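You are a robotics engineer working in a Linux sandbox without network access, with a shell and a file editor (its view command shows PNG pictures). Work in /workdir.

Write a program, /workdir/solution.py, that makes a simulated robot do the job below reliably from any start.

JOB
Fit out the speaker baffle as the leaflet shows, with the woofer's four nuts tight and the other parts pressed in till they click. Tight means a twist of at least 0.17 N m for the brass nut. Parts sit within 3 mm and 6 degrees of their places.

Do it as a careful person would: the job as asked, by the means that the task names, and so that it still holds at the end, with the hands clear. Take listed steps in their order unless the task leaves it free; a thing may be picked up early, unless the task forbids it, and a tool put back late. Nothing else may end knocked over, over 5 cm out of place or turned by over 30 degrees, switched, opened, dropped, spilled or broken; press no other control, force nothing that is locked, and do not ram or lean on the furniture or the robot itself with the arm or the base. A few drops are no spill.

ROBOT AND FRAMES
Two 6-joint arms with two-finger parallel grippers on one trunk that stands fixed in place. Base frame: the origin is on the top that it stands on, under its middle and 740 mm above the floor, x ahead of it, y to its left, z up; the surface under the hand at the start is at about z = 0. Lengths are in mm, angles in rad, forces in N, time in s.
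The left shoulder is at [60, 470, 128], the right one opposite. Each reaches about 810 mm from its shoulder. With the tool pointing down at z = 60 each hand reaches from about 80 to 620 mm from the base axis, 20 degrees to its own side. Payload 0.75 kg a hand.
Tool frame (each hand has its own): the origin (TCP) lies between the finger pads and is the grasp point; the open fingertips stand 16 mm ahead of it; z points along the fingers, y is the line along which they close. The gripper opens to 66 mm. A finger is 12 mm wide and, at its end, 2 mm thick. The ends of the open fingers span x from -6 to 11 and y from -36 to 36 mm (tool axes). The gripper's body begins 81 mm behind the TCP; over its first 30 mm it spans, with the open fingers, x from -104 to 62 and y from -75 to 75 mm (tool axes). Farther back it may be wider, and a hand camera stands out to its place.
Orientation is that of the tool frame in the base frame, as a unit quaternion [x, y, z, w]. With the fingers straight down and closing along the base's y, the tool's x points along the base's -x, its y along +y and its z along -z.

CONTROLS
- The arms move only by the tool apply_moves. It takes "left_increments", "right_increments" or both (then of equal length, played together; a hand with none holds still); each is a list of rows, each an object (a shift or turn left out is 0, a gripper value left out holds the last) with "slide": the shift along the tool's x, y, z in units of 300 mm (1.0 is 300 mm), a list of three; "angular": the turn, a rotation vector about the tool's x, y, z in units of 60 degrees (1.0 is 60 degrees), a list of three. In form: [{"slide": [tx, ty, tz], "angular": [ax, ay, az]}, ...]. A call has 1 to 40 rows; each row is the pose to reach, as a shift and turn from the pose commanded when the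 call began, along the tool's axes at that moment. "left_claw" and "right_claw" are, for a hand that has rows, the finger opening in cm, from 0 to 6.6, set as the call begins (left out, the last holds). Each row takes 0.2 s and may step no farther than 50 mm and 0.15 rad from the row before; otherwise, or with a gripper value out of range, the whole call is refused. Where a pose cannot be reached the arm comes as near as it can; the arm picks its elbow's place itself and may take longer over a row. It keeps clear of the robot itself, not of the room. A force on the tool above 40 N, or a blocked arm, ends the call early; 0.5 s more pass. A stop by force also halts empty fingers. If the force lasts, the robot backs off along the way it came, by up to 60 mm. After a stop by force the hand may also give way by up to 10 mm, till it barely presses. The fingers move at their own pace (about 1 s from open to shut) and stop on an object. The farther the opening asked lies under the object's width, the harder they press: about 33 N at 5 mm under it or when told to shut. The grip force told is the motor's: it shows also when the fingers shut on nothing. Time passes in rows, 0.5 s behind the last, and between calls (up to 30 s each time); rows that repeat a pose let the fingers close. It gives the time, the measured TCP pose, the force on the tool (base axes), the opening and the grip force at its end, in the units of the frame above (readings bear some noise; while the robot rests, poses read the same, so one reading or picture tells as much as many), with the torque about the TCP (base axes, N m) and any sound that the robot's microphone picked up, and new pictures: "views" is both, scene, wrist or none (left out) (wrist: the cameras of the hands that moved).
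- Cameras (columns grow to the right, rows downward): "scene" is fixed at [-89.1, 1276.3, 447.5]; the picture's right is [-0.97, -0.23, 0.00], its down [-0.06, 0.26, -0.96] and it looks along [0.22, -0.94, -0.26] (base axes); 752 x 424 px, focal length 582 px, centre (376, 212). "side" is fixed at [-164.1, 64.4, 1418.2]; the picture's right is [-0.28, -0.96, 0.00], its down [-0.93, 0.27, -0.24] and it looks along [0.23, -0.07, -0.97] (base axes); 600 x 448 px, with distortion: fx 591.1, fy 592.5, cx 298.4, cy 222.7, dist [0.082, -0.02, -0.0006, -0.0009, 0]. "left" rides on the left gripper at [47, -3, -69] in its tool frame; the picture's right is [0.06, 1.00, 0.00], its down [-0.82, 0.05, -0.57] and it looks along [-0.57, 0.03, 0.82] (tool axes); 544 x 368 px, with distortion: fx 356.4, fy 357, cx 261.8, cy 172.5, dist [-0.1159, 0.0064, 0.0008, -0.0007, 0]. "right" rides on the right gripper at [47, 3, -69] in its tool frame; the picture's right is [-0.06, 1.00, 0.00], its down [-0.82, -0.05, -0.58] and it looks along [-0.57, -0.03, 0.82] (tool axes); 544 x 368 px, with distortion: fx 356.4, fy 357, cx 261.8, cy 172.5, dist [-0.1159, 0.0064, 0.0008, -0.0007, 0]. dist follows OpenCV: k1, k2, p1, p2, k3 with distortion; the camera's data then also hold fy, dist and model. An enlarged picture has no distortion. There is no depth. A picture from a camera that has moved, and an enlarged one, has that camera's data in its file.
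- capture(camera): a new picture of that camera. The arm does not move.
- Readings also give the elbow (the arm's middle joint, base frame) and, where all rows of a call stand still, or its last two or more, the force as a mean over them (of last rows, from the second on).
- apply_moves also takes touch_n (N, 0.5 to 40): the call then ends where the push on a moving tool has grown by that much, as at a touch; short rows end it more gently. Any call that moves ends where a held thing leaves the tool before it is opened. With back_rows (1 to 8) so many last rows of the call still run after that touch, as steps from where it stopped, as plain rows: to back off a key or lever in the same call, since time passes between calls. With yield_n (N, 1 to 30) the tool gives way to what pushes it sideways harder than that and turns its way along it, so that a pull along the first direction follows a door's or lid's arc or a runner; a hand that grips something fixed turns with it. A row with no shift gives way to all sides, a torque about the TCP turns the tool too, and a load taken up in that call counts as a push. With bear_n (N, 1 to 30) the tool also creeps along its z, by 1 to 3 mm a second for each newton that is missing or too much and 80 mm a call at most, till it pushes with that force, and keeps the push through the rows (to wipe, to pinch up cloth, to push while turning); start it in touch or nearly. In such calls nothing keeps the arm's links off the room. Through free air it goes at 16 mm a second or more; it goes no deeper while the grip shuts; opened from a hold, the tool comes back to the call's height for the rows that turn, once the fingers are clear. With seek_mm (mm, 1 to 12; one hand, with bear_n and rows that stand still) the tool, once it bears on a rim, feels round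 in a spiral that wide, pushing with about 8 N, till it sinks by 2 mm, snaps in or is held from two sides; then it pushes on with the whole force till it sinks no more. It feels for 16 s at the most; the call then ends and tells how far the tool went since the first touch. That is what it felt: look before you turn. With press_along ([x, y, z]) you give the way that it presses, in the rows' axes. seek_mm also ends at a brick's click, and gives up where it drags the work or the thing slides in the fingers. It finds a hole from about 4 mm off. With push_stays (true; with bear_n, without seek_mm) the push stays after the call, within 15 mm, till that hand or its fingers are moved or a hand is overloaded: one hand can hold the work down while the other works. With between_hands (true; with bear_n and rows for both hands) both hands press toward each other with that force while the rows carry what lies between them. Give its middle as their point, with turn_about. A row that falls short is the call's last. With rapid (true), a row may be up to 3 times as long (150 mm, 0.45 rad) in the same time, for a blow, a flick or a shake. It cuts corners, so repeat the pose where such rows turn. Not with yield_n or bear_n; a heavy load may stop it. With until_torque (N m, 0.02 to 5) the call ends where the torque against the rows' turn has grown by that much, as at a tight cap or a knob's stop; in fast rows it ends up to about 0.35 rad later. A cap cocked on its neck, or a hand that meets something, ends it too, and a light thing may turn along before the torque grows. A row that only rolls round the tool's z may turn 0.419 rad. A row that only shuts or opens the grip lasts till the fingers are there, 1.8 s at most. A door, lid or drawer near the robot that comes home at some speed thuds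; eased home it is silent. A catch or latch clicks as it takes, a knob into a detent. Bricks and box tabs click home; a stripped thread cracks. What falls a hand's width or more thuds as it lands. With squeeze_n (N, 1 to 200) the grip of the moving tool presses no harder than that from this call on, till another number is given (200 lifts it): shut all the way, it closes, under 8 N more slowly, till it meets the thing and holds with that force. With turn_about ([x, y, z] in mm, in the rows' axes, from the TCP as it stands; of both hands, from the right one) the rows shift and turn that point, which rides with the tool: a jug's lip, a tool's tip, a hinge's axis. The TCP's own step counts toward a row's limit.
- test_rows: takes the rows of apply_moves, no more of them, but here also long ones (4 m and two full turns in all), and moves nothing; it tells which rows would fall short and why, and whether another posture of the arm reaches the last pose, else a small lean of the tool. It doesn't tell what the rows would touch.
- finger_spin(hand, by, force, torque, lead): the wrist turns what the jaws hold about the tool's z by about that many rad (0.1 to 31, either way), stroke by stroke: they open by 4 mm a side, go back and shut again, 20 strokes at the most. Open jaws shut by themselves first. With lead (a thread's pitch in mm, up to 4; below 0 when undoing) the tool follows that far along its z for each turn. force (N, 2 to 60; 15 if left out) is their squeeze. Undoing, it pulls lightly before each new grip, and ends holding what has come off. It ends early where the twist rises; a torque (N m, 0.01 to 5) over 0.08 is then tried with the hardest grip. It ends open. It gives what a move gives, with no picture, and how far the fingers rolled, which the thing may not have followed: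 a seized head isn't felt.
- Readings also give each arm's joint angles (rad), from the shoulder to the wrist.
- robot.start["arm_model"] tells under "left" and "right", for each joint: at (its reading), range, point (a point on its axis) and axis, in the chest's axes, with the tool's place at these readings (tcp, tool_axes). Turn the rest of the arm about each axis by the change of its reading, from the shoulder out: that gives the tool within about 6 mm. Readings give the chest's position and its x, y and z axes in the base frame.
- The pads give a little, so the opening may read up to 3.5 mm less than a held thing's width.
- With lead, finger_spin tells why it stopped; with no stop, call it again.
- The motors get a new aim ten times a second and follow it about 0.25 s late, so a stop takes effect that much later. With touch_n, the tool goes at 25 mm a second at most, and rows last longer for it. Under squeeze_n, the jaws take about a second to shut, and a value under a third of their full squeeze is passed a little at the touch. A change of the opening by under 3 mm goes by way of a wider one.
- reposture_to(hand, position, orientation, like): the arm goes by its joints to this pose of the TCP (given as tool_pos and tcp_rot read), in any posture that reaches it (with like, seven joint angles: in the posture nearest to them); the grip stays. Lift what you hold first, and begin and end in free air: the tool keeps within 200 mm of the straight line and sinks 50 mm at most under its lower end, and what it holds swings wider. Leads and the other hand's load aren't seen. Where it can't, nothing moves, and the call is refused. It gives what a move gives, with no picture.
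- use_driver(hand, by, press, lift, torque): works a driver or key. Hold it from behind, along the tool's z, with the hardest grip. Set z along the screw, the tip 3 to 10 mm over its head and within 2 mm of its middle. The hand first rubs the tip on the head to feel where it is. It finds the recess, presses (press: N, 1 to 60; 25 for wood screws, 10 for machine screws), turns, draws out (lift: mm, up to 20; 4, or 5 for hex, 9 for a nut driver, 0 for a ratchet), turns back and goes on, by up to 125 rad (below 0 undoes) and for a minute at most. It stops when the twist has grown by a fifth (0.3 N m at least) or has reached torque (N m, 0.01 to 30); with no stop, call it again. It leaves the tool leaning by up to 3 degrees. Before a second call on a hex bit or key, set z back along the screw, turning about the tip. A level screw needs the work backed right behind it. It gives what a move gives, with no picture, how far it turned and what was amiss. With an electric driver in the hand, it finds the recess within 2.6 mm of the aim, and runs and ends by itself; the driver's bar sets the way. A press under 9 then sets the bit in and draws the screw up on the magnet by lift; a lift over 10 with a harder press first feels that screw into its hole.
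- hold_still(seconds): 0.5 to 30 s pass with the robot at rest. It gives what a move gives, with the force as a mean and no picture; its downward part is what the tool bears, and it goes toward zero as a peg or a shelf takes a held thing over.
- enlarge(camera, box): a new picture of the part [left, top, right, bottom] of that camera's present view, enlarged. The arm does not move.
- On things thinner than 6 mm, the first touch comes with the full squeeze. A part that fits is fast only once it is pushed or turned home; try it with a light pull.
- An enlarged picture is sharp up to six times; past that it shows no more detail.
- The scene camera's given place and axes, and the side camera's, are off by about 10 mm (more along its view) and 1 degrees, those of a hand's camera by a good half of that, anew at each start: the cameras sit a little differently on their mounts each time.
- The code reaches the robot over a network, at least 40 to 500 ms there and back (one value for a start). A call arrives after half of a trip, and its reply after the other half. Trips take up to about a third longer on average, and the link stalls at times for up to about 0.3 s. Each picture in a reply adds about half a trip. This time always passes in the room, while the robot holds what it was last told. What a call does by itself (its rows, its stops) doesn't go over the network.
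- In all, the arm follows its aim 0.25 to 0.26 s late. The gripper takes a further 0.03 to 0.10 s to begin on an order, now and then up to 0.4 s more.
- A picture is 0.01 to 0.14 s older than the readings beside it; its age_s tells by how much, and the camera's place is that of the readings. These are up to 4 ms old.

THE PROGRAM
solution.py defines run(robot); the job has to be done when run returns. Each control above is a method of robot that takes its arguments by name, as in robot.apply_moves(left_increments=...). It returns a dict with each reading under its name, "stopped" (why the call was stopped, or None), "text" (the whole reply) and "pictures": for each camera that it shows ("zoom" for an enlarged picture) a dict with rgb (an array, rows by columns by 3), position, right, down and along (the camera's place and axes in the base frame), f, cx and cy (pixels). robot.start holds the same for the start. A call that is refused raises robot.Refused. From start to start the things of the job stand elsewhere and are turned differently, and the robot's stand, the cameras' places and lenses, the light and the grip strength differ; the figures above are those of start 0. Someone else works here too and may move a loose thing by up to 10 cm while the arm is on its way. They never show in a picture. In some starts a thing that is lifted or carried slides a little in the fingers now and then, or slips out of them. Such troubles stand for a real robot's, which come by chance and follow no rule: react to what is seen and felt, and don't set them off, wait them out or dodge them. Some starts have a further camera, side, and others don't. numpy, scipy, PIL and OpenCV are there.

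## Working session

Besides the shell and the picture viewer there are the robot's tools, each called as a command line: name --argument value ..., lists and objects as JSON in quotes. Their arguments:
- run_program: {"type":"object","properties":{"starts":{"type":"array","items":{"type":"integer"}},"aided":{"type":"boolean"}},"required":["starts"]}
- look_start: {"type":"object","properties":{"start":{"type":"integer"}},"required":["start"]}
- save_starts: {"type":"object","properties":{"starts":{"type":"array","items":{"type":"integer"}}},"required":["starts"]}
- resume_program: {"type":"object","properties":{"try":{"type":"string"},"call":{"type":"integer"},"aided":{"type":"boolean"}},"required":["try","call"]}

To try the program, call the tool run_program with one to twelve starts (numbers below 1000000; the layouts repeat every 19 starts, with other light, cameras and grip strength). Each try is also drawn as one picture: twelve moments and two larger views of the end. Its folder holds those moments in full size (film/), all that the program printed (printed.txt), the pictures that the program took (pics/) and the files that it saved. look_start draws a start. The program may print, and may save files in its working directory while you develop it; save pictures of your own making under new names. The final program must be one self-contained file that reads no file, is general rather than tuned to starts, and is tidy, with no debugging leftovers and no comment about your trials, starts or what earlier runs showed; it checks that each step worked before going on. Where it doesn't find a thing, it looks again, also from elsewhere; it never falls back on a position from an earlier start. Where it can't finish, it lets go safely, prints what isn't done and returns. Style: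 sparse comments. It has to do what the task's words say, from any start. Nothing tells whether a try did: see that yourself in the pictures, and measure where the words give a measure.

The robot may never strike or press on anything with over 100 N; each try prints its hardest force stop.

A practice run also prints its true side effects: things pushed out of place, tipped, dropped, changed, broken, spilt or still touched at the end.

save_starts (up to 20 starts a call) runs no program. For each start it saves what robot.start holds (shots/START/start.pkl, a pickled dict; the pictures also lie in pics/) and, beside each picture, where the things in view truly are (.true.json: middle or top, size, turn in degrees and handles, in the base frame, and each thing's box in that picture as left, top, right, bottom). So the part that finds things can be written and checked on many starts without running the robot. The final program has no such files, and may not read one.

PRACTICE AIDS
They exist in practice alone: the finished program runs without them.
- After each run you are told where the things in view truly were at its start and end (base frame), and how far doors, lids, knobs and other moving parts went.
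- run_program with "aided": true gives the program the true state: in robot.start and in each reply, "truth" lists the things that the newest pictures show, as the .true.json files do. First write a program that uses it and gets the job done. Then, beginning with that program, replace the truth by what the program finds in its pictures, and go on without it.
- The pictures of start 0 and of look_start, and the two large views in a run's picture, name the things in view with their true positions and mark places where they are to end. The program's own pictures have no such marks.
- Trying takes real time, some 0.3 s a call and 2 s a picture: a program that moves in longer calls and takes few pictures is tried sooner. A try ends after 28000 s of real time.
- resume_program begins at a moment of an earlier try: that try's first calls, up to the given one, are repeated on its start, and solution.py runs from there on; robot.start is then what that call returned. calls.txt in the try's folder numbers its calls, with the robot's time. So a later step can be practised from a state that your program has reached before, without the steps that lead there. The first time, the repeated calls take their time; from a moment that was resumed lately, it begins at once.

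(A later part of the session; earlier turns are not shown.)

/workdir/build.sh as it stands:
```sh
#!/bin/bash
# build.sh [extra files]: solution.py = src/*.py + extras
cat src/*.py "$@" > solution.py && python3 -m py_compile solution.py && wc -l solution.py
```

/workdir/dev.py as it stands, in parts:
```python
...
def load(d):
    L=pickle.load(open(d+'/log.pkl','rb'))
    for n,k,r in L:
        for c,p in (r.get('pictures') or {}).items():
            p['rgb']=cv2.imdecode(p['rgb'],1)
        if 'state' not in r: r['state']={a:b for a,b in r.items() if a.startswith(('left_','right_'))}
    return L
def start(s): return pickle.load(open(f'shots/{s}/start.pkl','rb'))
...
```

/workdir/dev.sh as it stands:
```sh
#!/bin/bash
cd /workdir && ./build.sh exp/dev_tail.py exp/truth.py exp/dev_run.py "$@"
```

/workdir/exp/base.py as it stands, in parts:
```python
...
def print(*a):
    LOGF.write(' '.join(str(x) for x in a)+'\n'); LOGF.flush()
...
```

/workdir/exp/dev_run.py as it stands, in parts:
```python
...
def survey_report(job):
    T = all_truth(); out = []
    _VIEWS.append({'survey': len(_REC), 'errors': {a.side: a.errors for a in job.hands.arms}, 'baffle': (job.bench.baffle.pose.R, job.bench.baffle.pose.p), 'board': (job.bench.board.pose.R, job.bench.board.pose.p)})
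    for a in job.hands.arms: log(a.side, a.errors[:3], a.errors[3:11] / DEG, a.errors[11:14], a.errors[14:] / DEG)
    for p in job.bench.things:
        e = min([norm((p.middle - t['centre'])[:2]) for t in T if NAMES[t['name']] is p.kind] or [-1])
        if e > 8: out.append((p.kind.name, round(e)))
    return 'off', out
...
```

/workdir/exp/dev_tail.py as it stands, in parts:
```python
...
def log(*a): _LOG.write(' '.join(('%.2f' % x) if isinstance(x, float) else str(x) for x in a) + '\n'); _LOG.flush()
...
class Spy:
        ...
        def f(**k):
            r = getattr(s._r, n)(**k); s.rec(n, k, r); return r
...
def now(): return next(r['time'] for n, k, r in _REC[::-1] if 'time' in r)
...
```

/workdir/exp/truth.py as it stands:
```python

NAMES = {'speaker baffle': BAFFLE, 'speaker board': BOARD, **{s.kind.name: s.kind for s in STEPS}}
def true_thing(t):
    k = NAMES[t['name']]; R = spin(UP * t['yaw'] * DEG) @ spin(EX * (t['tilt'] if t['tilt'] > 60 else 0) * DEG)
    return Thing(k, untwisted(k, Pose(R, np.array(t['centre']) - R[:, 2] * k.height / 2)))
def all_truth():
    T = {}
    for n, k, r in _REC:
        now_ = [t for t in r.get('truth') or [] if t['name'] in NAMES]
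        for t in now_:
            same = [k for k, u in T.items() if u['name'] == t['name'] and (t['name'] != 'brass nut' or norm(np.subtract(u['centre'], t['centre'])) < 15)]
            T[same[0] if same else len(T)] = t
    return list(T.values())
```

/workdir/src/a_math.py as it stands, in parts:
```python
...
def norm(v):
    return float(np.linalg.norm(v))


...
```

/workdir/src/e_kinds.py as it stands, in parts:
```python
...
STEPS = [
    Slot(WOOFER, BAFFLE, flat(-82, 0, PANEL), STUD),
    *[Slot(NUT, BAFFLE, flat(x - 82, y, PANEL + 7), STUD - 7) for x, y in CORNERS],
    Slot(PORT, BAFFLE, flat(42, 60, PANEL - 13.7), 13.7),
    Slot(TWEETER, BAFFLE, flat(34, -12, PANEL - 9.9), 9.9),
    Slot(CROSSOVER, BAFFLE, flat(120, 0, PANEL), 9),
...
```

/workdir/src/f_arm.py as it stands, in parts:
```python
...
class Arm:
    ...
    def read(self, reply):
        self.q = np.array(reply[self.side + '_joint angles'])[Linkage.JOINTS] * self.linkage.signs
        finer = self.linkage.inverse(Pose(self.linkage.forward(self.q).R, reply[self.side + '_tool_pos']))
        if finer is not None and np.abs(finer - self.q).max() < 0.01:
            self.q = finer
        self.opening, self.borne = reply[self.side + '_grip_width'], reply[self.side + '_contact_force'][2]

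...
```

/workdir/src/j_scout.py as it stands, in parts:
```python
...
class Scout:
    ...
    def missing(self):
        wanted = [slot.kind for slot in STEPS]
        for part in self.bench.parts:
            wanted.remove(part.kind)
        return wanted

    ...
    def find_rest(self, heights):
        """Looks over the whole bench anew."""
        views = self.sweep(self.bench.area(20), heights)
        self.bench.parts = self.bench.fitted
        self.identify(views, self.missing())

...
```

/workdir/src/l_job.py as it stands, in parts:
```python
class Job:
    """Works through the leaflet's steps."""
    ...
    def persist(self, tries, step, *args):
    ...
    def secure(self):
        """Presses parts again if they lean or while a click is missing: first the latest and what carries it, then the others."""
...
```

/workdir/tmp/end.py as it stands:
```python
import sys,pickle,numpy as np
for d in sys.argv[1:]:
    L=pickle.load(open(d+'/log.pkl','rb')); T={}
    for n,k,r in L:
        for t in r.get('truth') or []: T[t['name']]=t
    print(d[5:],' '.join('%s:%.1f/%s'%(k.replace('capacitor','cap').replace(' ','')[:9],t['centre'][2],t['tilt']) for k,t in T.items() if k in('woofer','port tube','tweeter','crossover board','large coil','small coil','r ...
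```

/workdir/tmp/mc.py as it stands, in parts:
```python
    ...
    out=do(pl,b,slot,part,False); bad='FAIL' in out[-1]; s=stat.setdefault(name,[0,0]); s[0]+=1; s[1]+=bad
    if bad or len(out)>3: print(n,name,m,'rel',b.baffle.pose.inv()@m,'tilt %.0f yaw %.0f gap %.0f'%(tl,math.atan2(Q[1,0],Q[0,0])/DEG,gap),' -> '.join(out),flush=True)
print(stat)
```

```bash
cd /workdir; ls -la runs/024_start55 | grep -v " o_"; cp -r src /tmp/src_bak6; sed -i "s/    if bad or len(out)>3: print/    print('.',end='',flush=True)\n    if bad or len(out)>3: print/" tmp/mc.py; export OMP_NUM_THREADS=1; (nohup timeout 3000 python3 tmp/mc.py 1 300 > tmp/mc1.txt 2>&1 &)
cat > exp/short.py <<'E'

def _short(self):
    self.persist(3, self.scout.survey)
    if self.scout.missing():
        self.scout.find_rest(next(self.heights))
    log('surveyed', now(), 'missing', [kind.name for kind in self.scout.missing()], survey_report(self))
    for slot in STEPS[7:]:
        part = self.persist(10, self.place, slot)
        self.placed.append((slot, part))
        self.secure()
        log('DONE', slot.kind.name, 'clicks', self.fitter.clicks, now())
    self.done = len(STEPS)
Job.work = _short
E
./dev.sh exp/short.py
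cat > tmp/ev.py <<'E'
import pickle,glob,re,sys
for d in sys.argv[1:]:
    L=pickle.load(open(d+'/log.pkl','rb'))
    ev=[(int(f.split('o_')[1].split('_')[0]),f.split('o_')[1].split('_',1)[1][:-4]) for f in glob.glob(d+'/o_*review*')]
    ev=[(i,'['+n[6:].replace('capacitor','cap').replace('crossover_board','xo')+']') for i,n in ev if 'nut' not in n]
    for i,(n,k,r) in enumerate(L):
        h=r.get('heard') or ''
        if 'snap' in h or 'pop' in h or 'thud' in h or 'crack' in h:
            s='left' if 'left_increments' in k else 'right'
            ev.append((i+.5,'%s@%d(F%.0f)'%(h.replace(', ','+').upper() if h!='snap' else 's',i,r[s+'_contact_force'][2])))
    ev.sort(); print(d[5:],' '.join(e for _,e in ev))
E
cat > tmp/ins.py <<'E'
import glob,re,sys,numpy as np
for name in sys.argv[1].split(','):
  for d in sys.argv[2:]:
    t=open(d+'/out.txt',errors='ignore').read()
    m=list(re.finditer(name+r' (\w+) final',t))
    if not m: continue
    seg=t[m[-1].start():]; seg=seg[:seg.find(' review')+200]
    side=m[-1].group(1)
    T=re.search(r'review.*?T\[(.*?)\] tilt (\d+)',seg); p=np.array(eval(T.group(1))); rad=p[:2]-(60,470 if side=='left' else -470); dist=np.linalg.norm(rad); rad=rad/dist; tan=np.array([-rad[1],rad[0]])
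    out=[]
    for x in re.finditer(r'crept \[(.*?)\] met (\S+) F\[(.*?)\](.*)',seg):
        e=np.array(x.group(1).split(),float); F=np.array(x.group(3).split(),float)
        if e[2]<6: out.append('%.1f:(%.1f,%.1f)F(%.0f,%.0f,%.0f)%s'%(e[2],e[:2]@rad,e[:2]@tan,F[:2]@rad,F[:2]@tan,F[2],'*' if 'snap' in x.group(4) else ''))
    print(d[-2:],name[:7],side[0],'r%.0f'%dist,'tilt',T.group(2),' '.join(out))
E
```

```text
total 8112
drwxr-xr-x  2 agent agent   12288 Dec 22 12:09 .
drwxr-xr-x 93 agent agent    4096 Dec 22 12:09 ..
-rw-r--r--  1 agent agent   28636 Jan  1  1970 calls.txt
-rw-r--r--  1 agent agent 1451926 Jan  1  1970 film.png
-rw-r--r--  1 agent agent   50554 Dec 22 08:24 out.txt
-rw-r--r--  1 agent agent      26 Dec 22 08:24 printed.txt
-rw-r--r--  1 agent agent  102815 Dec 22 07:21 solution.py
-rw-r--r--  1 agent agent  125521 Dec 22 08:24 views.pkl
2045 solution.py
```

run_program --starts '[40,44,50,54,55,45]' --aided true

```text
start 40: the program ran to its end; ended at 1109 s after 582 calls; force stops 0; side effects: none; picture: runs/026_start40/film.png
truly, at the start (base frame, mm): speaker baffle middle [265.0, 30.0, 29.0], turned -90.0 degrees; woofer middle [325.0, 295.0, 38.0], turned -86.0 degrees; brass nut middle [128.0, 54.0, 9.0], turned 87.0 degrees; brass nut middle [269.0, 431.0, 9.0], turned -26.0 degrees; brass nut middle [84.0, 348.0, 9.0], turned 20.0 degrees; brass nut middle [230.0, 386.0, 18.0], turned -118.0 degrees; tweeter middle [363.0, -265.0, 25.0], turned -90.0 degrees; port tube middle [315.0, -325.0, 42.0], turned -90.0 degrees; crossover board middle [292.0, -190.0, 22.0], turned -90.0 degrees; large coil middle [238.0, -364.0, 16.0], turned 42.0 degrees; small coil middle [253.0, -257.0, 18.0], turned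 -128.0 degrees; large capacitor middle [435.0, -135.0, 11.0], turned 91.0 degrees; small capacitor middle [10.0, -306.0, 13.0], turned 118.0 degrees; resistor middle [162.0, -369.0, 6.0], turned -152.0 degrees; speaker board middle [280.0, 30.0, 5.0], turned -90.0 degrees; speaker leaflet middle [556.0, -5.0, 133.0], turned -90.0 degrees
truly, at the end (base frame, mm): speaker baffle middle [265.0, 30.0, 29.0], turned -90.0 degrees; woofer middle [325.0, 295.0, 38.0], turned -86.0 degrees; brass nut middle [128.0, 54.0, 9.0], turned 87.0 degrees; brass nut middle [269.0, 431.0, 9.0], turned -26.0 degrees; brass nut middle [84.0, 348.0, 9.0], turned 20.0 degrees; brass nut middle [230.0, 386.0, 18.0], turned -118.0 degrees; tweeter middle [363.0, -265.0, 25.0], turned -90.0 degrees; port tube middle [315.0, -325.0, 42.0], turned -90.0 degrees; crossover board middle [265.0, -89.0, 46.0], turned -90.0 degrees; large coil middle [324.0, -97.0, 65.0], turned -18.0 degrees; small coil middle [253.0, -257.0, 18.0], turned -128.0 degrees; large capacitor middle [435.0, -135.0, 11.0], turned 91.0 degrees; small capacitor middle [10.0, -306.0, 13.0], turned 118.0 degrees; resistor middle [162.0, -369.0, 6.0], turned -152.0 degrees; blue t-shirt middle [495.0, -464.0, 60.0]; red t-shirt middle [488.0, 518.0, 50.0]
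Stopped, because the large coil was not found. Not done: woofer, brass nut, brass nut, brass nut, brass nut, port tube, tweeter, crossover board, large coil, small coil, resistor, small capacitor, large capacitor.

start 44: the program ran to its end; ended at 463 s after 332 calls; force stops 0; side effects: none; picture: runs/026_start44/film.png
truly, at the start (base frame, mm): speaker baffle middle [315.0, 80.0, 29.0], turned -90.0 degrees; woofer middle [375.0, 345.0, 38.0], turned -86.0 degrees; brass nut middle [452.0, 225.0, 18.0], turned -29.0 degrees; brass nut middle [143.0, 160.0, 9.0], turned -64.0 degrees; brass nut middle [215.0, 419.0, 18.0], turned -2.0 degrees; brass nut middle [102.0, 360.0, 9.0], turned 102.0 degrees; tweeter middle [337.0, -235.0, 25.0], turned 75.0 degrees; port tube middle [327.0, -324.0, 33.0], turned -137.0 degrees; crossover board middle [342.0, -140.0, 22.0], turned -90.0 degrees; large coil middle [255.0, -347.0, 11.0], turned 119.0 degrees; small coil middle [153.0, -271.0, 9.0], turned -26.0 degrees; large capacitor middle [448.0, -70.0, 26.0], turned -167.0 degrees; small capacitor middle [254.0, -283.0, 22.0], turned -31.0 degrees; resistor middle [124.0, -363.0, 8.0], turned -179.0 degrees; speaker board middle [330.0, 80.0, 5.0], turned -90.0 degrees; speaker leaflet middle [591.0, 114.0, 133.0], turned -89.0 degrees
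truly, at the end (base frame, mm): speaker baffle middle [315.0, 80.0, 29.0], turned -90.0 degrees; woofer middle [375.0, 345.0, 38.0], turned -86.0 degrees; brass nut middle [452.0, 225.0, 18.0], turned -29.0 degrees; brass nut middle [143.0, 160.0, 9.0], turned -64.0 degrees; brass nut middle [215.0, 419.0, 18.0], turned -2.0 degrees; brass nut middle [102.0, 360.0, 9.0], turned 102.0 degrees; tweeter middle [337.0, -235.0, 25.0], turned 75.0 degrees; port tube middle [327.0, -324.0, 33.0], turned -137.0 degrees; crossover board middle [315.0, -39.0, 46.0], turned -90.0 degrees; large coil middle [379.0, -39.0, 56.0], turned 141.0 degrees; small coil middle [333.0, -39.0, 54.0], turned -71.0 degrees; large capacitor middle [296.0, -39.0, 62.0], turned 173.0 degrees; small capacitor middle [267.0, -39.0, 58.0], turned -45.0 degrees; resistor middle [240.0, -39.0, 52.0], turned -90.0 degrees; blue t-shirt middle [545.0, -414.0, 60.0]; red t-shirt middle [538.0, 568.0, 50.0]
The baffle is fitted out.

start 50: the program ran to its end; ended at 422 s after 340 calls; force stops 0; side effects: none; picture: runs/026_start50/film.png
truly, at the start (base frame, mm): speaker baffle middle [265.0, -170.0, 29.0], turned -90.0 degrees; woofer middle [325.0, 95.0, 38.0], turned -86.0 degrees; brass nut middle [210.0, 30.0, 18.0], turned -90.0 degrees; brass nut middle [178.0, 185.0, 18.0], turned -75.0 degrees; brass nut middle [234.0, 234.0, 9.0], turned 21.0 degrees; brass nut middle [71.0, 181.0, 9.0], turned -145.0 degrees; tweeter middle [363.0, -465.0, 25.0], turned -90.0 degrees; port tube middle [317.0, -543.0, 42.0], turned -1.0 degrees; crossover board middle [292.0, -390.0, 22.0], turned -90.0 degrees; large coil middle [292.0, -460.0, 20.0], turned -90.0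 degrees; small coil middle [103.0, -613.0, 9.0], turned -62.0 degrees; large capacitor middle [220.0, -578.0, 17.0], turned 175.0 degrees; small capacitor middle [208.0, -634.0, 13.0], turned -27.0 degrees; resistor middle [232.0, -525.0, 17.0], turned -179.0 degrees; red t-shirt middle [488.0, 318.0, 50.0]; laundry tub middle [485.0, 323.0, 40.0], turned -90.0 degrees
truly, at the end (base frame, mm): speaker baffle middle [265.0, -170.0, 29.0], turned -90.0 degrees; woofer middle [325.0, 95.0, 38.0], turned -86.0 degrees; brass nut middle [210.0, 30.0, 18.0], turned -90.0 degrees; brass nut middle [178.0, 185.0, 18.0], turned -75.0 degrees; brass nut middle [234.0, 234.0, 9.0], turned 21.0 degrees; brass nut middle [71.0, 181.0, 9.0], turned -145.0 degrees; tweeter middle [363.0, -465.0, 25.0], turned -90.0 degrees; port tube middle [317.0, -543.0, 42.0], turned -1.0 degrees; crossover board middle [265.0, -289.0, 46.0], turned -90.0 degrees; large coil middle [329.0, -289.0, 56.0], turned -72.0 degrees; small coil middle [283.0, -289.0, 54.0], turned 42.0 degrees; large capacitor middle [246.0, -289.0, 62.0], turned -118.0 degrees; small capacitor middle [217.0, -289.0, 58.0], turned 42.0 degrees; resistor middle [190.0, -289.0, 52.0], turned -91.0 degrees; red t-shirt middle [488.0, 318.0, 50.0]; laundry tub middle [485.0, 323.0, 40.0], turned -90.0 degrees
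The baffle is fitted out.

start 54: the program ran to its end; ended at 712 s after 453 calls; force stops 0; side effects: none; picture: runs/026_start54/film.png
truly, at the start (base frame, mm): speaker baffle middle [315.0, 180.0, 29.0], turned -90.0 degrees; woofer middle [375.0, 445.0, 38.0], turned -86.0 degrees; brass nut middle [350.0, 556.0, 18.0], turned 152.0 degrees; brass nut middle [129.0, 78.0, 9.0], turned -6.0 degrees; brass nut middle [478.0, 281.0, 9.0], turned -130.0 degrees; brass nut middle [253.0, 492.0, 18.0], turned -87.0 degrees; tweeter middle [462.0, 67.0, 23.0], turned -95.0 degrees; port tube middle [126.0, -177.0, 33.0], turned -105.0 degrees; crossover board middle [342.0, -40.0, 22.0], turned -90.0 degrees; large coil middle [342.0, -110.0, 20.0], turned -90.0 degrees; small coil middle [272.0, -263.0, 9.0], turned -92.0 degrees; large capacitor middle [263.0, -225.0, 11.0], turned -177.0 degrees; small capacitor middle [289.0, -155.0, 22.0], turned 160.0 degrees; resistor middle [334.0, -166.0, 17.0], turned -154.0 degrees; speaker board middle [330.0, 180.0, 5.0], turned -90.0 degrees; speaker leaflet middle [610.0, 160.0, 133.0], turned -90.0 degrees
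truly, at the end (base frame, mm): speaker baffle middle [315.0, 180.0, 29.0], turned -90.0 degrees; woofer middle [375.0, 445.0, 38.0], turned -86.0 degrees; brass nut middle [350.0, 556.0, 18.0], turned 152.0 degrees; brass nut middle [129.0, 78.0, 9.0], turned -6.0 degrees; brass nut middle [478.0, 281.0, 9.0], turned -130.0 degrees; brass nut middle [253.0, 492.0, 18.0], turned -87.0 degrees; tweeter middle [463.0, 67.0, 22.0], turned -95.0 degrees; port tube middle [126.0, -177.0, 33.0], turned -105.0 degrees; crossover board middle [315.0, 61.0, 46.0], turned -90.0 degrees; large coil middle [379.0, 61.0, 56.0], turned -91.0 degrees; small coil middle [333.0, 61.0, 54.0], turned -120.0 degrees; large capacitor middle [296.0, 61.0, 62.0], turned 116.0 degrees; small capacitor middle [267.0, 61.0, 58.0], turned 172.0 degrees; resistor middle [240.0, 61.0, 52.0], turned -90.0 degrees; blue t-shirt middle [545.0, -314.0, 60.0]; speaker board middle [330.0, 180.0, 5.0], turned -90.0 degrees
The baffle is fitted out.

start 55: the program ran to its end; ended at 1225 s after 849 calls; force stops 0; side effects: none; picture: runs/026_start55/film.png
truly, at the start (base frame, mm): speaker baffle middle [315.0, -220.0, 29.0], turned -90.0 degrees; woofer middle [345.0, 54.0, 38.0], turned -178.0 degrees; brass nut middle [137.0, -208.0, 9.0], turned -100.0 degrees; brass nut middle [103.0, 161.0, 9.0], turned -83.0 degrees; brass nut middle [282.0, 236.0, 9.0], turned 90.0 degrees; brass nut middle [237.0, 63.0, 18.0], turned -76.0 degrees; tweeter middle [413.0, -515.0, 25.0], turned -90.0 degrees; port tube middle [251.0, -708.0, 33.0], turned 49.0 degrees; crossover board middle [342.0, -440.0, 22.0], turned -90.0 degrees; large coil middle [305.0, -516.0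, 20.0], turned -12.0 degrees; small coil middle [97.0, -584.0, 9.0], turned 15.0 degrees; large capacitor middle [339.0, -578.0, 26.0], turned -14.0 degrees; small capacitor middle [186.0, -542.0, 8.0], turned -98.0 degrees; resistor middle [295.0, -580.0, 17.0], turned 87.0 degrees; red t-shirt middle [538.0, 268.0, 50.0]; laundry tub middle [535.0, 273.0, 40.0], turned -90.0 degrees
truly, at the end (base frame, mm): speaker baffle middle [315.0, -220.0, 29.0], turned -90.0 degrees; woofer middle [345.0, 54.0, 38.0], turned -178.0 degrees; brass nut middle [137.0, -208.0, 9.0], turned -100.0 degrees; brass nut middle [103.0, 161.0, 9.0], turned -83.0 degrees; brass nut middle [282.0, 236.0, 9.0], turned 90.0 degrees; brass nut middle [237.0, 63.0, 18.0], turned -76.0 degrees; tweeter middle [413.0, -515.0, 25.0], turned -90.0 degrees; port tube middle [251.0, -708.0, 33.0], turned 49.0 degrees; crossover board middle [315.0, -339.0, 46.0], turned -90.0 degrees; large coil middle [379.0, -339.0, 56.0], turned 30.0 degrees; small coil middle [333.0, -339.0, 54.0], turned 97.0 degrees; large capacitor middle [296.0, -339.0, 62.0], turned 77.0 degrees; small capacitor middle [267.0, -339.0, 58.0], turned 78.0 degrees; resistor middle [240.0, -339.0, 52.0], turned -91.0 degrees; speaker board middle [330.0, -220.0, 5.0], turned -90.0 degrees; red t-shirt middle [538.0, 268.0, 50.0]
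The baffle is fitted out.

start 45: the program ran to its end; ended at 421 s after 312 calls; force stops 0; side effects: none; picture: runs/026_start45/film.png
truly, at the start (base frame, mm): speaker baffle middle [315.0, -20.0, 29.0], turned -90.0 degrees; woofer middle [375.0, 245.0, 38.0], turned -86.0 degrees; brass nut middle [467.0, 30.0, 9.0], turned 39.0 degrees; brass nut middle [172.0, 261.0, 9.0], turned -127.0 degrees; brass nut middle [146.0, 317.0, 9.0], turned -111.0 degrees; brass nut middle [312.0, 389.0, 9.0], turned -134.0 degrees; tweeter middle [413.0, -315.0, 25.0], turned -90.0 degrees; port tube middle [224.0, -477.0, 18.0], turned -172.0 degrees; crossover board middle [342.0, -240.0, 22.0], turned -90.0 degrees; large coil middle [338.0, -351.0, 20.0], turned -123.0 degrees; small coil middle [287.0, -414.0, 13.0], turned -167.0 degrees; large capacitor middle [399.0, -383.0, 26.0], turned 17.0 degrees; small capacitor middle [213.0, -355.0, 22.0], turned 162.0 degrees; resistor middle [165.0, -126.0, 8.0], turned -161.0 degrees; red t-shirt middle [538.0, 468.0, 50.0]; blue t-shirt middle [545.0, -514.0, 60.0]
truly, at the end (base frame, mm): speaker baffle middle [315.0, -20.0, 29.0], turned -90.0 degrees; woofer middle [375.0, 245.0, 38.0], turned -86.0 degrees; brass nut middle [467.0, 30.0, 9.0], turned 39.0 degrees; brass nut middle [172.0, 261.0, 9.0], turned -127.0 degrees; brass nut middle [146.0, 317.0, 9.0], turned -111.0 degrees; brass nut middle [312.0, 389.0, 9.0], turned -134.0 degrees; tweeter middle [413.0, -315.0, 25.0], turned -90.0 degrees; port tube middle [224.0, -477.0, 18.0], turned -172.0 degrees; crossover board middle [315.0, -139.0, 46.0], turned -90.0 degrees; large coil middle [379.0, -139.0, 56.0],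 turned -137.0 degrees; small coil middle [333.0, -139.0, 54.0], turned -29.0 degrees; large capacitor middle [296.0, -139.0, 62.0], turned -50.0 degrees; small capacitor middle [267.0, -139.0, 58.0], turned 158.0 degrees; resistor middle [240.0, -139.0, 52.0], turned -90.0 degrees; red t-shirt middle [538.0, 468.0, 50.0]; blue t-shirt middle [545.0, -514.0, 60.0]
The baffle is fitted out.
```

```bash
cd /workdir; python3 tmp/ev.py runs/026_start*; python3 tmp/end.py runs/026_start*; python3 tmp/ins.py "small capacitor,large capacitor" runs/026_start*; grep -a -c SETBACK runs/026*/out.txt; grep -a -v crept runs/026_start40/out.txt | grep -a -A40 "DONE crossover" | cut -c1-220; cat tmp/mc1.txt | cut -c1-300
```

```text
026_start40 s@91(F4) [xo] [large_coil]
026_start44 s@96(F6) [xo] [large_coil] [large_coil] s@140(F5) POP@141(F-2) [xo] s@159(F9) [small_coil] [small_coil] s@203(F1) SNAP+POP@255(F10) s@259(F1) [resistor] s@287(F7) [small_cap] s@327(F12) [large_cap]
026_start45 s@105(F4) [xo] [large_coil] [large_coil] s@155(F9) POP@157(F-3) [xo] s@171(F13) [small_coil] [small_coil] s@219(F8) s@244(F7) POP@246(F18) s@247(F2) [resistor] s@278(F12) [small_cap] s@307(F7) [large_cap]
026_start50 s@110(F6) [xo] [large_coil] [large_coil] s@156(F11) POP@157(F10) [xo] s@168(F12) [small_coil] [small_coil] s@225(F8) s@264(F3) POP@266(F24) s@267(F10) [resistor] s@298(F10) [small_cap] s@334(F8) [large_cap]
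026_start54 s@165(F6) [xo] [large_coil] [large_coil] SNAP+POP@232(F11) [xo] s@252(F9) [small_coil] [small_coil] s@294(F4) s@323(F2) POP@324(F7) [resistor] [resistor] s@341(F7) POP@342(F15) [xo] s@355(F7) s@382(F15) [small_cap] [small_cap] s@448(F11) [large_cap]
026_start55 s@114(F3) [xo] [large_coil] [large_coil] s@157(F5) [small_coil] [small_coil] s@243(F5) SNAP+POP@269(F4) s@272(F16) [resistor] s@815(F9) [small_cap] s@844(F9) [large_cap]
026_start40 woofer:38.0/0 tweeter:25.0/0 porttube:42.0/0 crossover:46.0/0 largecoil:65.0/33 smallcoil:18.0/0 largecap:11.0/90 smallcap:13.0/0 resistor:6.0/90
026_start44 woofer:38.0/0 tweeter:25.0/0 porttube:33.0/0 crossover:46.0/0 largecoil:56.0/0 smallcoil:54.0/0 largecap:62.0/0 smallcap:58.0/0 resistor:52.0/0
026_start45 woofer:38.0/0 tweeter:25.0/0 porttube:18.0/92 crossover:46.0/0 largecoil:56.0/0 smallcoil:54.0/0 largecap:62.0/0 smallcap:58.0/0 resistor:52.0/0
026_start50 woofer:38.0/0 tweeter:25.0/0 porttube:42.0/0 crossover:46.0/0 largecoil:56.0/0 smallcoil:54.0/0 largecap:62.0/0 smallcap:58.0/0 resistor:52.0/0
026_start54 woofer:38.0/0 tweeter:22.0/24 porttube:33.0/0 crossover:46.0/0 largecoil:56.0/0 smallcoil:54.0/0 largecap:62.0/0 smallcap:58.0/0 resistor:52.0/0
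026_start55 woofer:38.0/0 tweeter:25.0/0 porttube:33.0/0 crossover:46.0/0 largecoil:56.0/0 smallcoil:54.0/0 largecap:62.0/0 smallcap:58.0/0 resistor:52.0/0
44 small c r r478 tilt 0 4.8:(0.6,-0.6)F(3,-1,4) 4.3:(0.7,-0.5)F(1,0,5) 2.8:(0.7,-0.5)F(4,-0,8) 1.9:(0.7,-0.9)F(4,-0,9) -0.8:(0.9,-0.7)F(5,-1,7)* -2.1:(0.5,-0.6)F(6,-1,17)
45 small c r r390 tilt 0 5.7:(0.2,0.1)F(-1,-0,6) 5.1:(0.2,0.2)F(-0,-0,6) 3.9:(0.1,0.1)F(2,-0,8) 1.7:(0.0,0.1)F(4,-1,7) -0.8:(0.2,0.0)F(2,0,12)* -1.5:(0.4,-0.1)F(3,-1,18)
50 small c r r240 tilt 0 5.0:(0.4,0.0)F(-2,1,6) 4.5:(0.4,0.0)F(3,1,6) 3.6:(0.3,0.1)F(4,-1,8) 2.6:(0.4,0.2)F(4,0,9) 0.9:(0.3,0.3)F(3,1,8) -0.6:(0.4,0.1)F(2,-0,10)* -0.9:(0.5,0.2)F(2,-0,16)
54 small c r r570 tilt 3 5.9:(-1.1,0.5)F(2,-0,1) 5.8:(-1.0,0.5)F(5,0,3) 5.0:(-0.6,-0.2)F(6,0,4) 4.9:(-0.1,-0.0)F(3,0,3) 3.1:(-0.0,0.1)F(7,-0,6) 2.9:(-0.1,0.1)F(6,-0,7) 2.4:(-0.0,0.1)F(6,-0,8) 1.0:(-0.5,0.0)F(5,-0,7) -1.5:(-0.5,0.1)F(10,-1,15)*
55 small c r r245 tilt 1 5.7:(-0.0,-0.2)F(2,0,4) 4.7:(0.1,-0.3)F(0,-1,5) 3.8:(-0.2,-0.2)F(-1,-1,6) 3.0:(0.0,-0.1)F(2,-0,7) 2.1:(-0.0,-0.2)F(4,-1,9) 1.5:(-0.1,-0.4)F(2,-2,11) 0.0:(-0.1,-0.2)F(5,-1,8) -1.0:(-0.1,-0.1)F(6,-0,9)* -1.6:(-0.2,-0.1)F(5,-2,11) -2.4:(-0.6,-0.3)F(4,-0,18)
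44 large c r r491 tilt 0 5.8:(0.0,-0.2)F(3,-1,3) 5.3:(-0.0,-0.1)F(2,-1,4) 4.6:(-0.1,-0.0)F(1,-0,4) 4.4:(-0.1,-0.0)F(1,-1,6) 4.2:(-0.1,-0.2)F(3,0,11) 2.3:(0.2,-0.5)F(6,-1,10) -1.1:(-0.0,-0.4)F(8,-0,12)* -1.2:(-0.0,-0.4)F(4,-1,17)
45 large c r r407 tilt 0 5.8:(0.6,-0.2)F(0,0,4) 5.0:(0.8,-0.2)F(-0,0,5) 4.5:(0.9,-0.2)F(-0,0,9) 3.3:(0.2,-0.2)F(3,-1,8) -0.7:(-0.3,-0.8)F(3,-2,7)* -1.0:(-0.2,-0.9)F(1,0,14)
50 large c r r260 tilt 0 5.8:(0.2,-0.4)F(1,-0,4) 4.9:(0.4,-0.3)F(0,-1,7) 3.6:(0.1,-0.5)F(3,-0,8) 2.7:(0.4,-0.3)F(0,-0,10) 0.8:(0.3,-0.3)F(2,-1,8)* -0.6:(0.2,-0.1)F(2,-1,12) -0.9:(0.3,0.0)F(1,-2,17)
54 large c l r472 tilt 0 3.8:(0.0,0.1)F(4,0,8) 3.3:(0.0,0.1)F(1,-1,9) 0.3:(-0.3,0.2)F(2,1,11)* 0.1:(-0.3,0.1)F(1,1,18)
55 large c r r270 tilt 0 5.7:(0.0,-0.6)F(2,-1,4) 4.6:(0.2,-0.5)F(-0,-0,6) 3.4:(0.1,-0.3)F(0,0,8) 2.9:(-0.0,-0.2)F(2,-1,10) 1.3:(0.2,-0.5)F(4,-2,8) -0.4:(0.1,-0.2)F(5,-0,9)* -0.9:(0.2,-0.3)F(2,-0,18)
runs/026_start40/out.txt:10
runs/026_start44/out.txt:0
runs/026_start45/out.txt:0
runs/026_start50/out.txt:0
runs/026_start54/out.txt:1
runs/026_start55/out.txt:8
DONE crossover board clicks 1 158.20
 recognise large coil moved [-0.7  1.7  3.2] foot [ 249.1 -360.2    6.8] tilt 17.96 0.84 188
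  truth T[238, -364, 16] tilt 16 yaw 42 163.40
large coil right final 2.49 lean 0.00 to [ 0.  63.5 11. ] tilt 0.00 t 163.40
 before grasp [-0.2 -0.1  0.2 -0.7  0.4  3. ] 0.69 277 T[238, -364, 16] tilt 16 yaw 42
 gripped 41.40 of 42 [-0.1 -0.6 -0.1] F[ 0.6 -1.8 10.4] Mz 0.04 w 41.4/20 t 173 
 in hand [ 9.8  0.2 -3.   0.   2.3 -0. ] [12.4  0.2 16.6] 0.27 241 40.40
 carrier [-0.4 -0.2  0.9] yaw -89.56 z 10.87 0.72 222 0.66 118
 in hand [ 9.9  0.2 -2.7  0.2  4.  -0. ] [12.5  0.2 16.9] 0.26 248 40.40
 carrier [ 0.1  0.1 -0.5] yaw -89.51 z 10.32 0.70 217 0.67 118
 hover [ 2.  -0.7 30.8] [-0.2  0.2  0.1] F[4.3 3.2 4.4] Mz 0.05 w 40.4/20 t 180 
 carrier [-0.3  0.6  0.3] yaw -89.53 z 10.59 0.44 537 0.64 115
 review [ 0.3  0.4 -8. ] tilt 0.12 0.11 128 T[324, -97, 65] tilt 33 yaw -18 T[265, 30, 29] tilt 0 yaw -90
SETBACK the large coil is not in its place 199.40 
 recognise large coil moved [ -6.2 -11.5  -0.9] foot [329.4 -98.9  44.7] tilt 0.20 0.32 243
  truth T[324, -97, 65] tilt 33 yaw -18 204.80
 candidates large coil []
SETBACK the large coil is not where it was 223.30 
 candidates woofer [(np.float64(1.05), [329.0, 297.0, 39.0], 0)]
 candidates large coil []
 candidates small coil [(np.float64(1.69), [262.0, -256.0, 19.0], 1)]
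 candidates tweeter [(np.float64(0.97), [372.0, -263.0, 25.0], 0)]
 candidates brass nut [(np.float64(1.85), [233.0, 386.0, 18.0], 0), (np.float64(1.76), [86.0, 346.0, 8.0], 0), (np.float64(1.72), [271.0, 432.0, 9.0], 0), (np.float64(1.61), [134.0, 52.0, 10.0], 0)]
 candidates large capacitor [(np.float64(1.19), [443.0, -133.0, 12.0], 89)]
 candidates resistor [(np.float64(1.19), [173.0, -370.0, 6.0], 90), (np.float64(0.85), [168.0, 335.0, 10.0], 91), (np.float64(0.6), [152.0, -548.0, 7.0], 0)]
 candidates small capacitor [(np.float64(0.87), [32.0, -312.0, 13.0], 1)]
 candidates port tube [(np.float64(0.94), [325.0, -324.0, 43.0], 0), (np.float64(0.67), [146.0, -153.0, 15.0], 97), (np.float64(0.49), [142.0, 387.0, 5.0], 95)]
SETBACK the large coil was not found 320.70 
 candidates woofer [(np.float64(1.07), [329.0, 296.0, 39.0], 0)]
 candidates large coil [(np.float64(1.11), [269.0, -253.0, 20.0], 2)]
 candidates small coil []
 candidates tweeter [(np.float64(1.01), [371.0, -264.0, 27.0], 1)]
 candidates brass nut [(np.float64(1.75), [271.0, 432.0, 9.0], 0), (np.float64(1.74), [233.0, 386.0, 18.0], 0), (np.float64(1.64), [86.0, 346.0, 9.0], 0), (np.float64(1.59), [135.0, 52.0, 10.0], 0)]
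 candidates large capacitor [(np.float64(1.11), [443.0, -133.0, 12.0], 90), (np.float64(0.75), [144.0, 47.0, 10.0], 91), (np.float64(0.66), [144.0, 23.0, 11.0], 91)]
 candidates resistor [(np.float64(1.22), [173.0, -371.0, 6.0], 90), (np.float64(0.85), [169.0, 334.0, 10.0], 91), (np.float64(0.82), [169.0, 384.0, 11.0], 90)]
 candidates small capacitor [(np.float64(0.71), [20.0, -309.0, 11.0], 0)]
 candidates port tube [(np.float64(0.7), [325.0, -324.0, 43.0], 1), (np.float64(0.68), [146.0, -213.0, 14.0], 95), (np.float64(0.58), [144.0, 265.0, 12.0], 90)]
 recognise large coil moved [-0.6 -1.4 -0.4] foot [ 268.5 -254.1    8.5] tilt 0.41 0.21 285
  truth T[324, -97, 65] tilt 33 yaw -18 455.10
 candidates large coil []
SETBACK the large coil is not where it was 467.60 
............................................................................................................................................15 port tube [ 258. -507.   28.] rel [287. -57.  19.] tilt 93 yaw 127 gap 1 FAIL
...................0 brass nut [257. 254.  20.] rel [-174.  -58.   11.] tilt 90 yaw -52 gap 0 FAIL
................................................11 large capacitor [425. -41.  26.] rel [121. 110.  17.] tilt 180 yaw -84 gap 5 FAIL
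...........................................................................................{'brass nut': [30, 1], 'port tube': [30, 1], 'tweeter': [30, 0], 'crossover board': [30, 0], 'large coil': [30, 0], 'small coil': [28, 0], 'resistor': [30, 0], 'small capacitor': [30, 0], 'large capacitor': [3
```

```bash
cd /workdir; ls; cat build.sh dev.sh; wc src/*.py; cat exp/short.py
```

```text
__pycache__
build.sh
dev.py
dev.sh
exp
lib.py
mont.py
pics
runs
shots
solution.py
src
src_old
start0
tmp
tools_m.py
#!/bin/bash
# build.sh [extra files]: solution.py = src/*.py + extras
cat src/*.py "$@" > solution.py && python3 -m py_compile solution.py && wc -l solution.py
#!/bin/bash
cd /workdir && ./build.sh exp/dev_tail.py exp/truth.py exp/dev_run.py "$@"
    91    257   2111 src/a_math.py
    94    672   4713 src/b_shape.py
    47    321   2354 src/c_kin.py
   189   1286   9563 src/d_view.py
   147    922   6757 src/e_kinds.py
   380   2360  19052 src/f_arm.py
   130    781   6224 src/g_bench.py
   152   1262   9372 src/h_plan.py
   106    732   5783 src/i_hands.py
   224   1728  14393 src/j_scout.py
   307   1904  16508 src/k_fit.py
    97    401   4199 src/l_job.py
  1964  12626 101029 total

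def _short(self):
    self.persist(3, self.scout.survey)
    if self.scout.missing():
        self.scout.find_rest(next(self.heights))
    log('surveyed', now(), 'missing', [kind.name for kind in self.scout.missing()], survey_report(self))
    for slot in STEPS[7:]:
        part = self.persist(10, self.place, slot)
        self.placed.append((slot, part))
        self.secure()
        log('DONE', slot.kind.name, 'clicks', self.fitter.clicks, now())
    self.done = len(STEPS)
Job.work = _short
```

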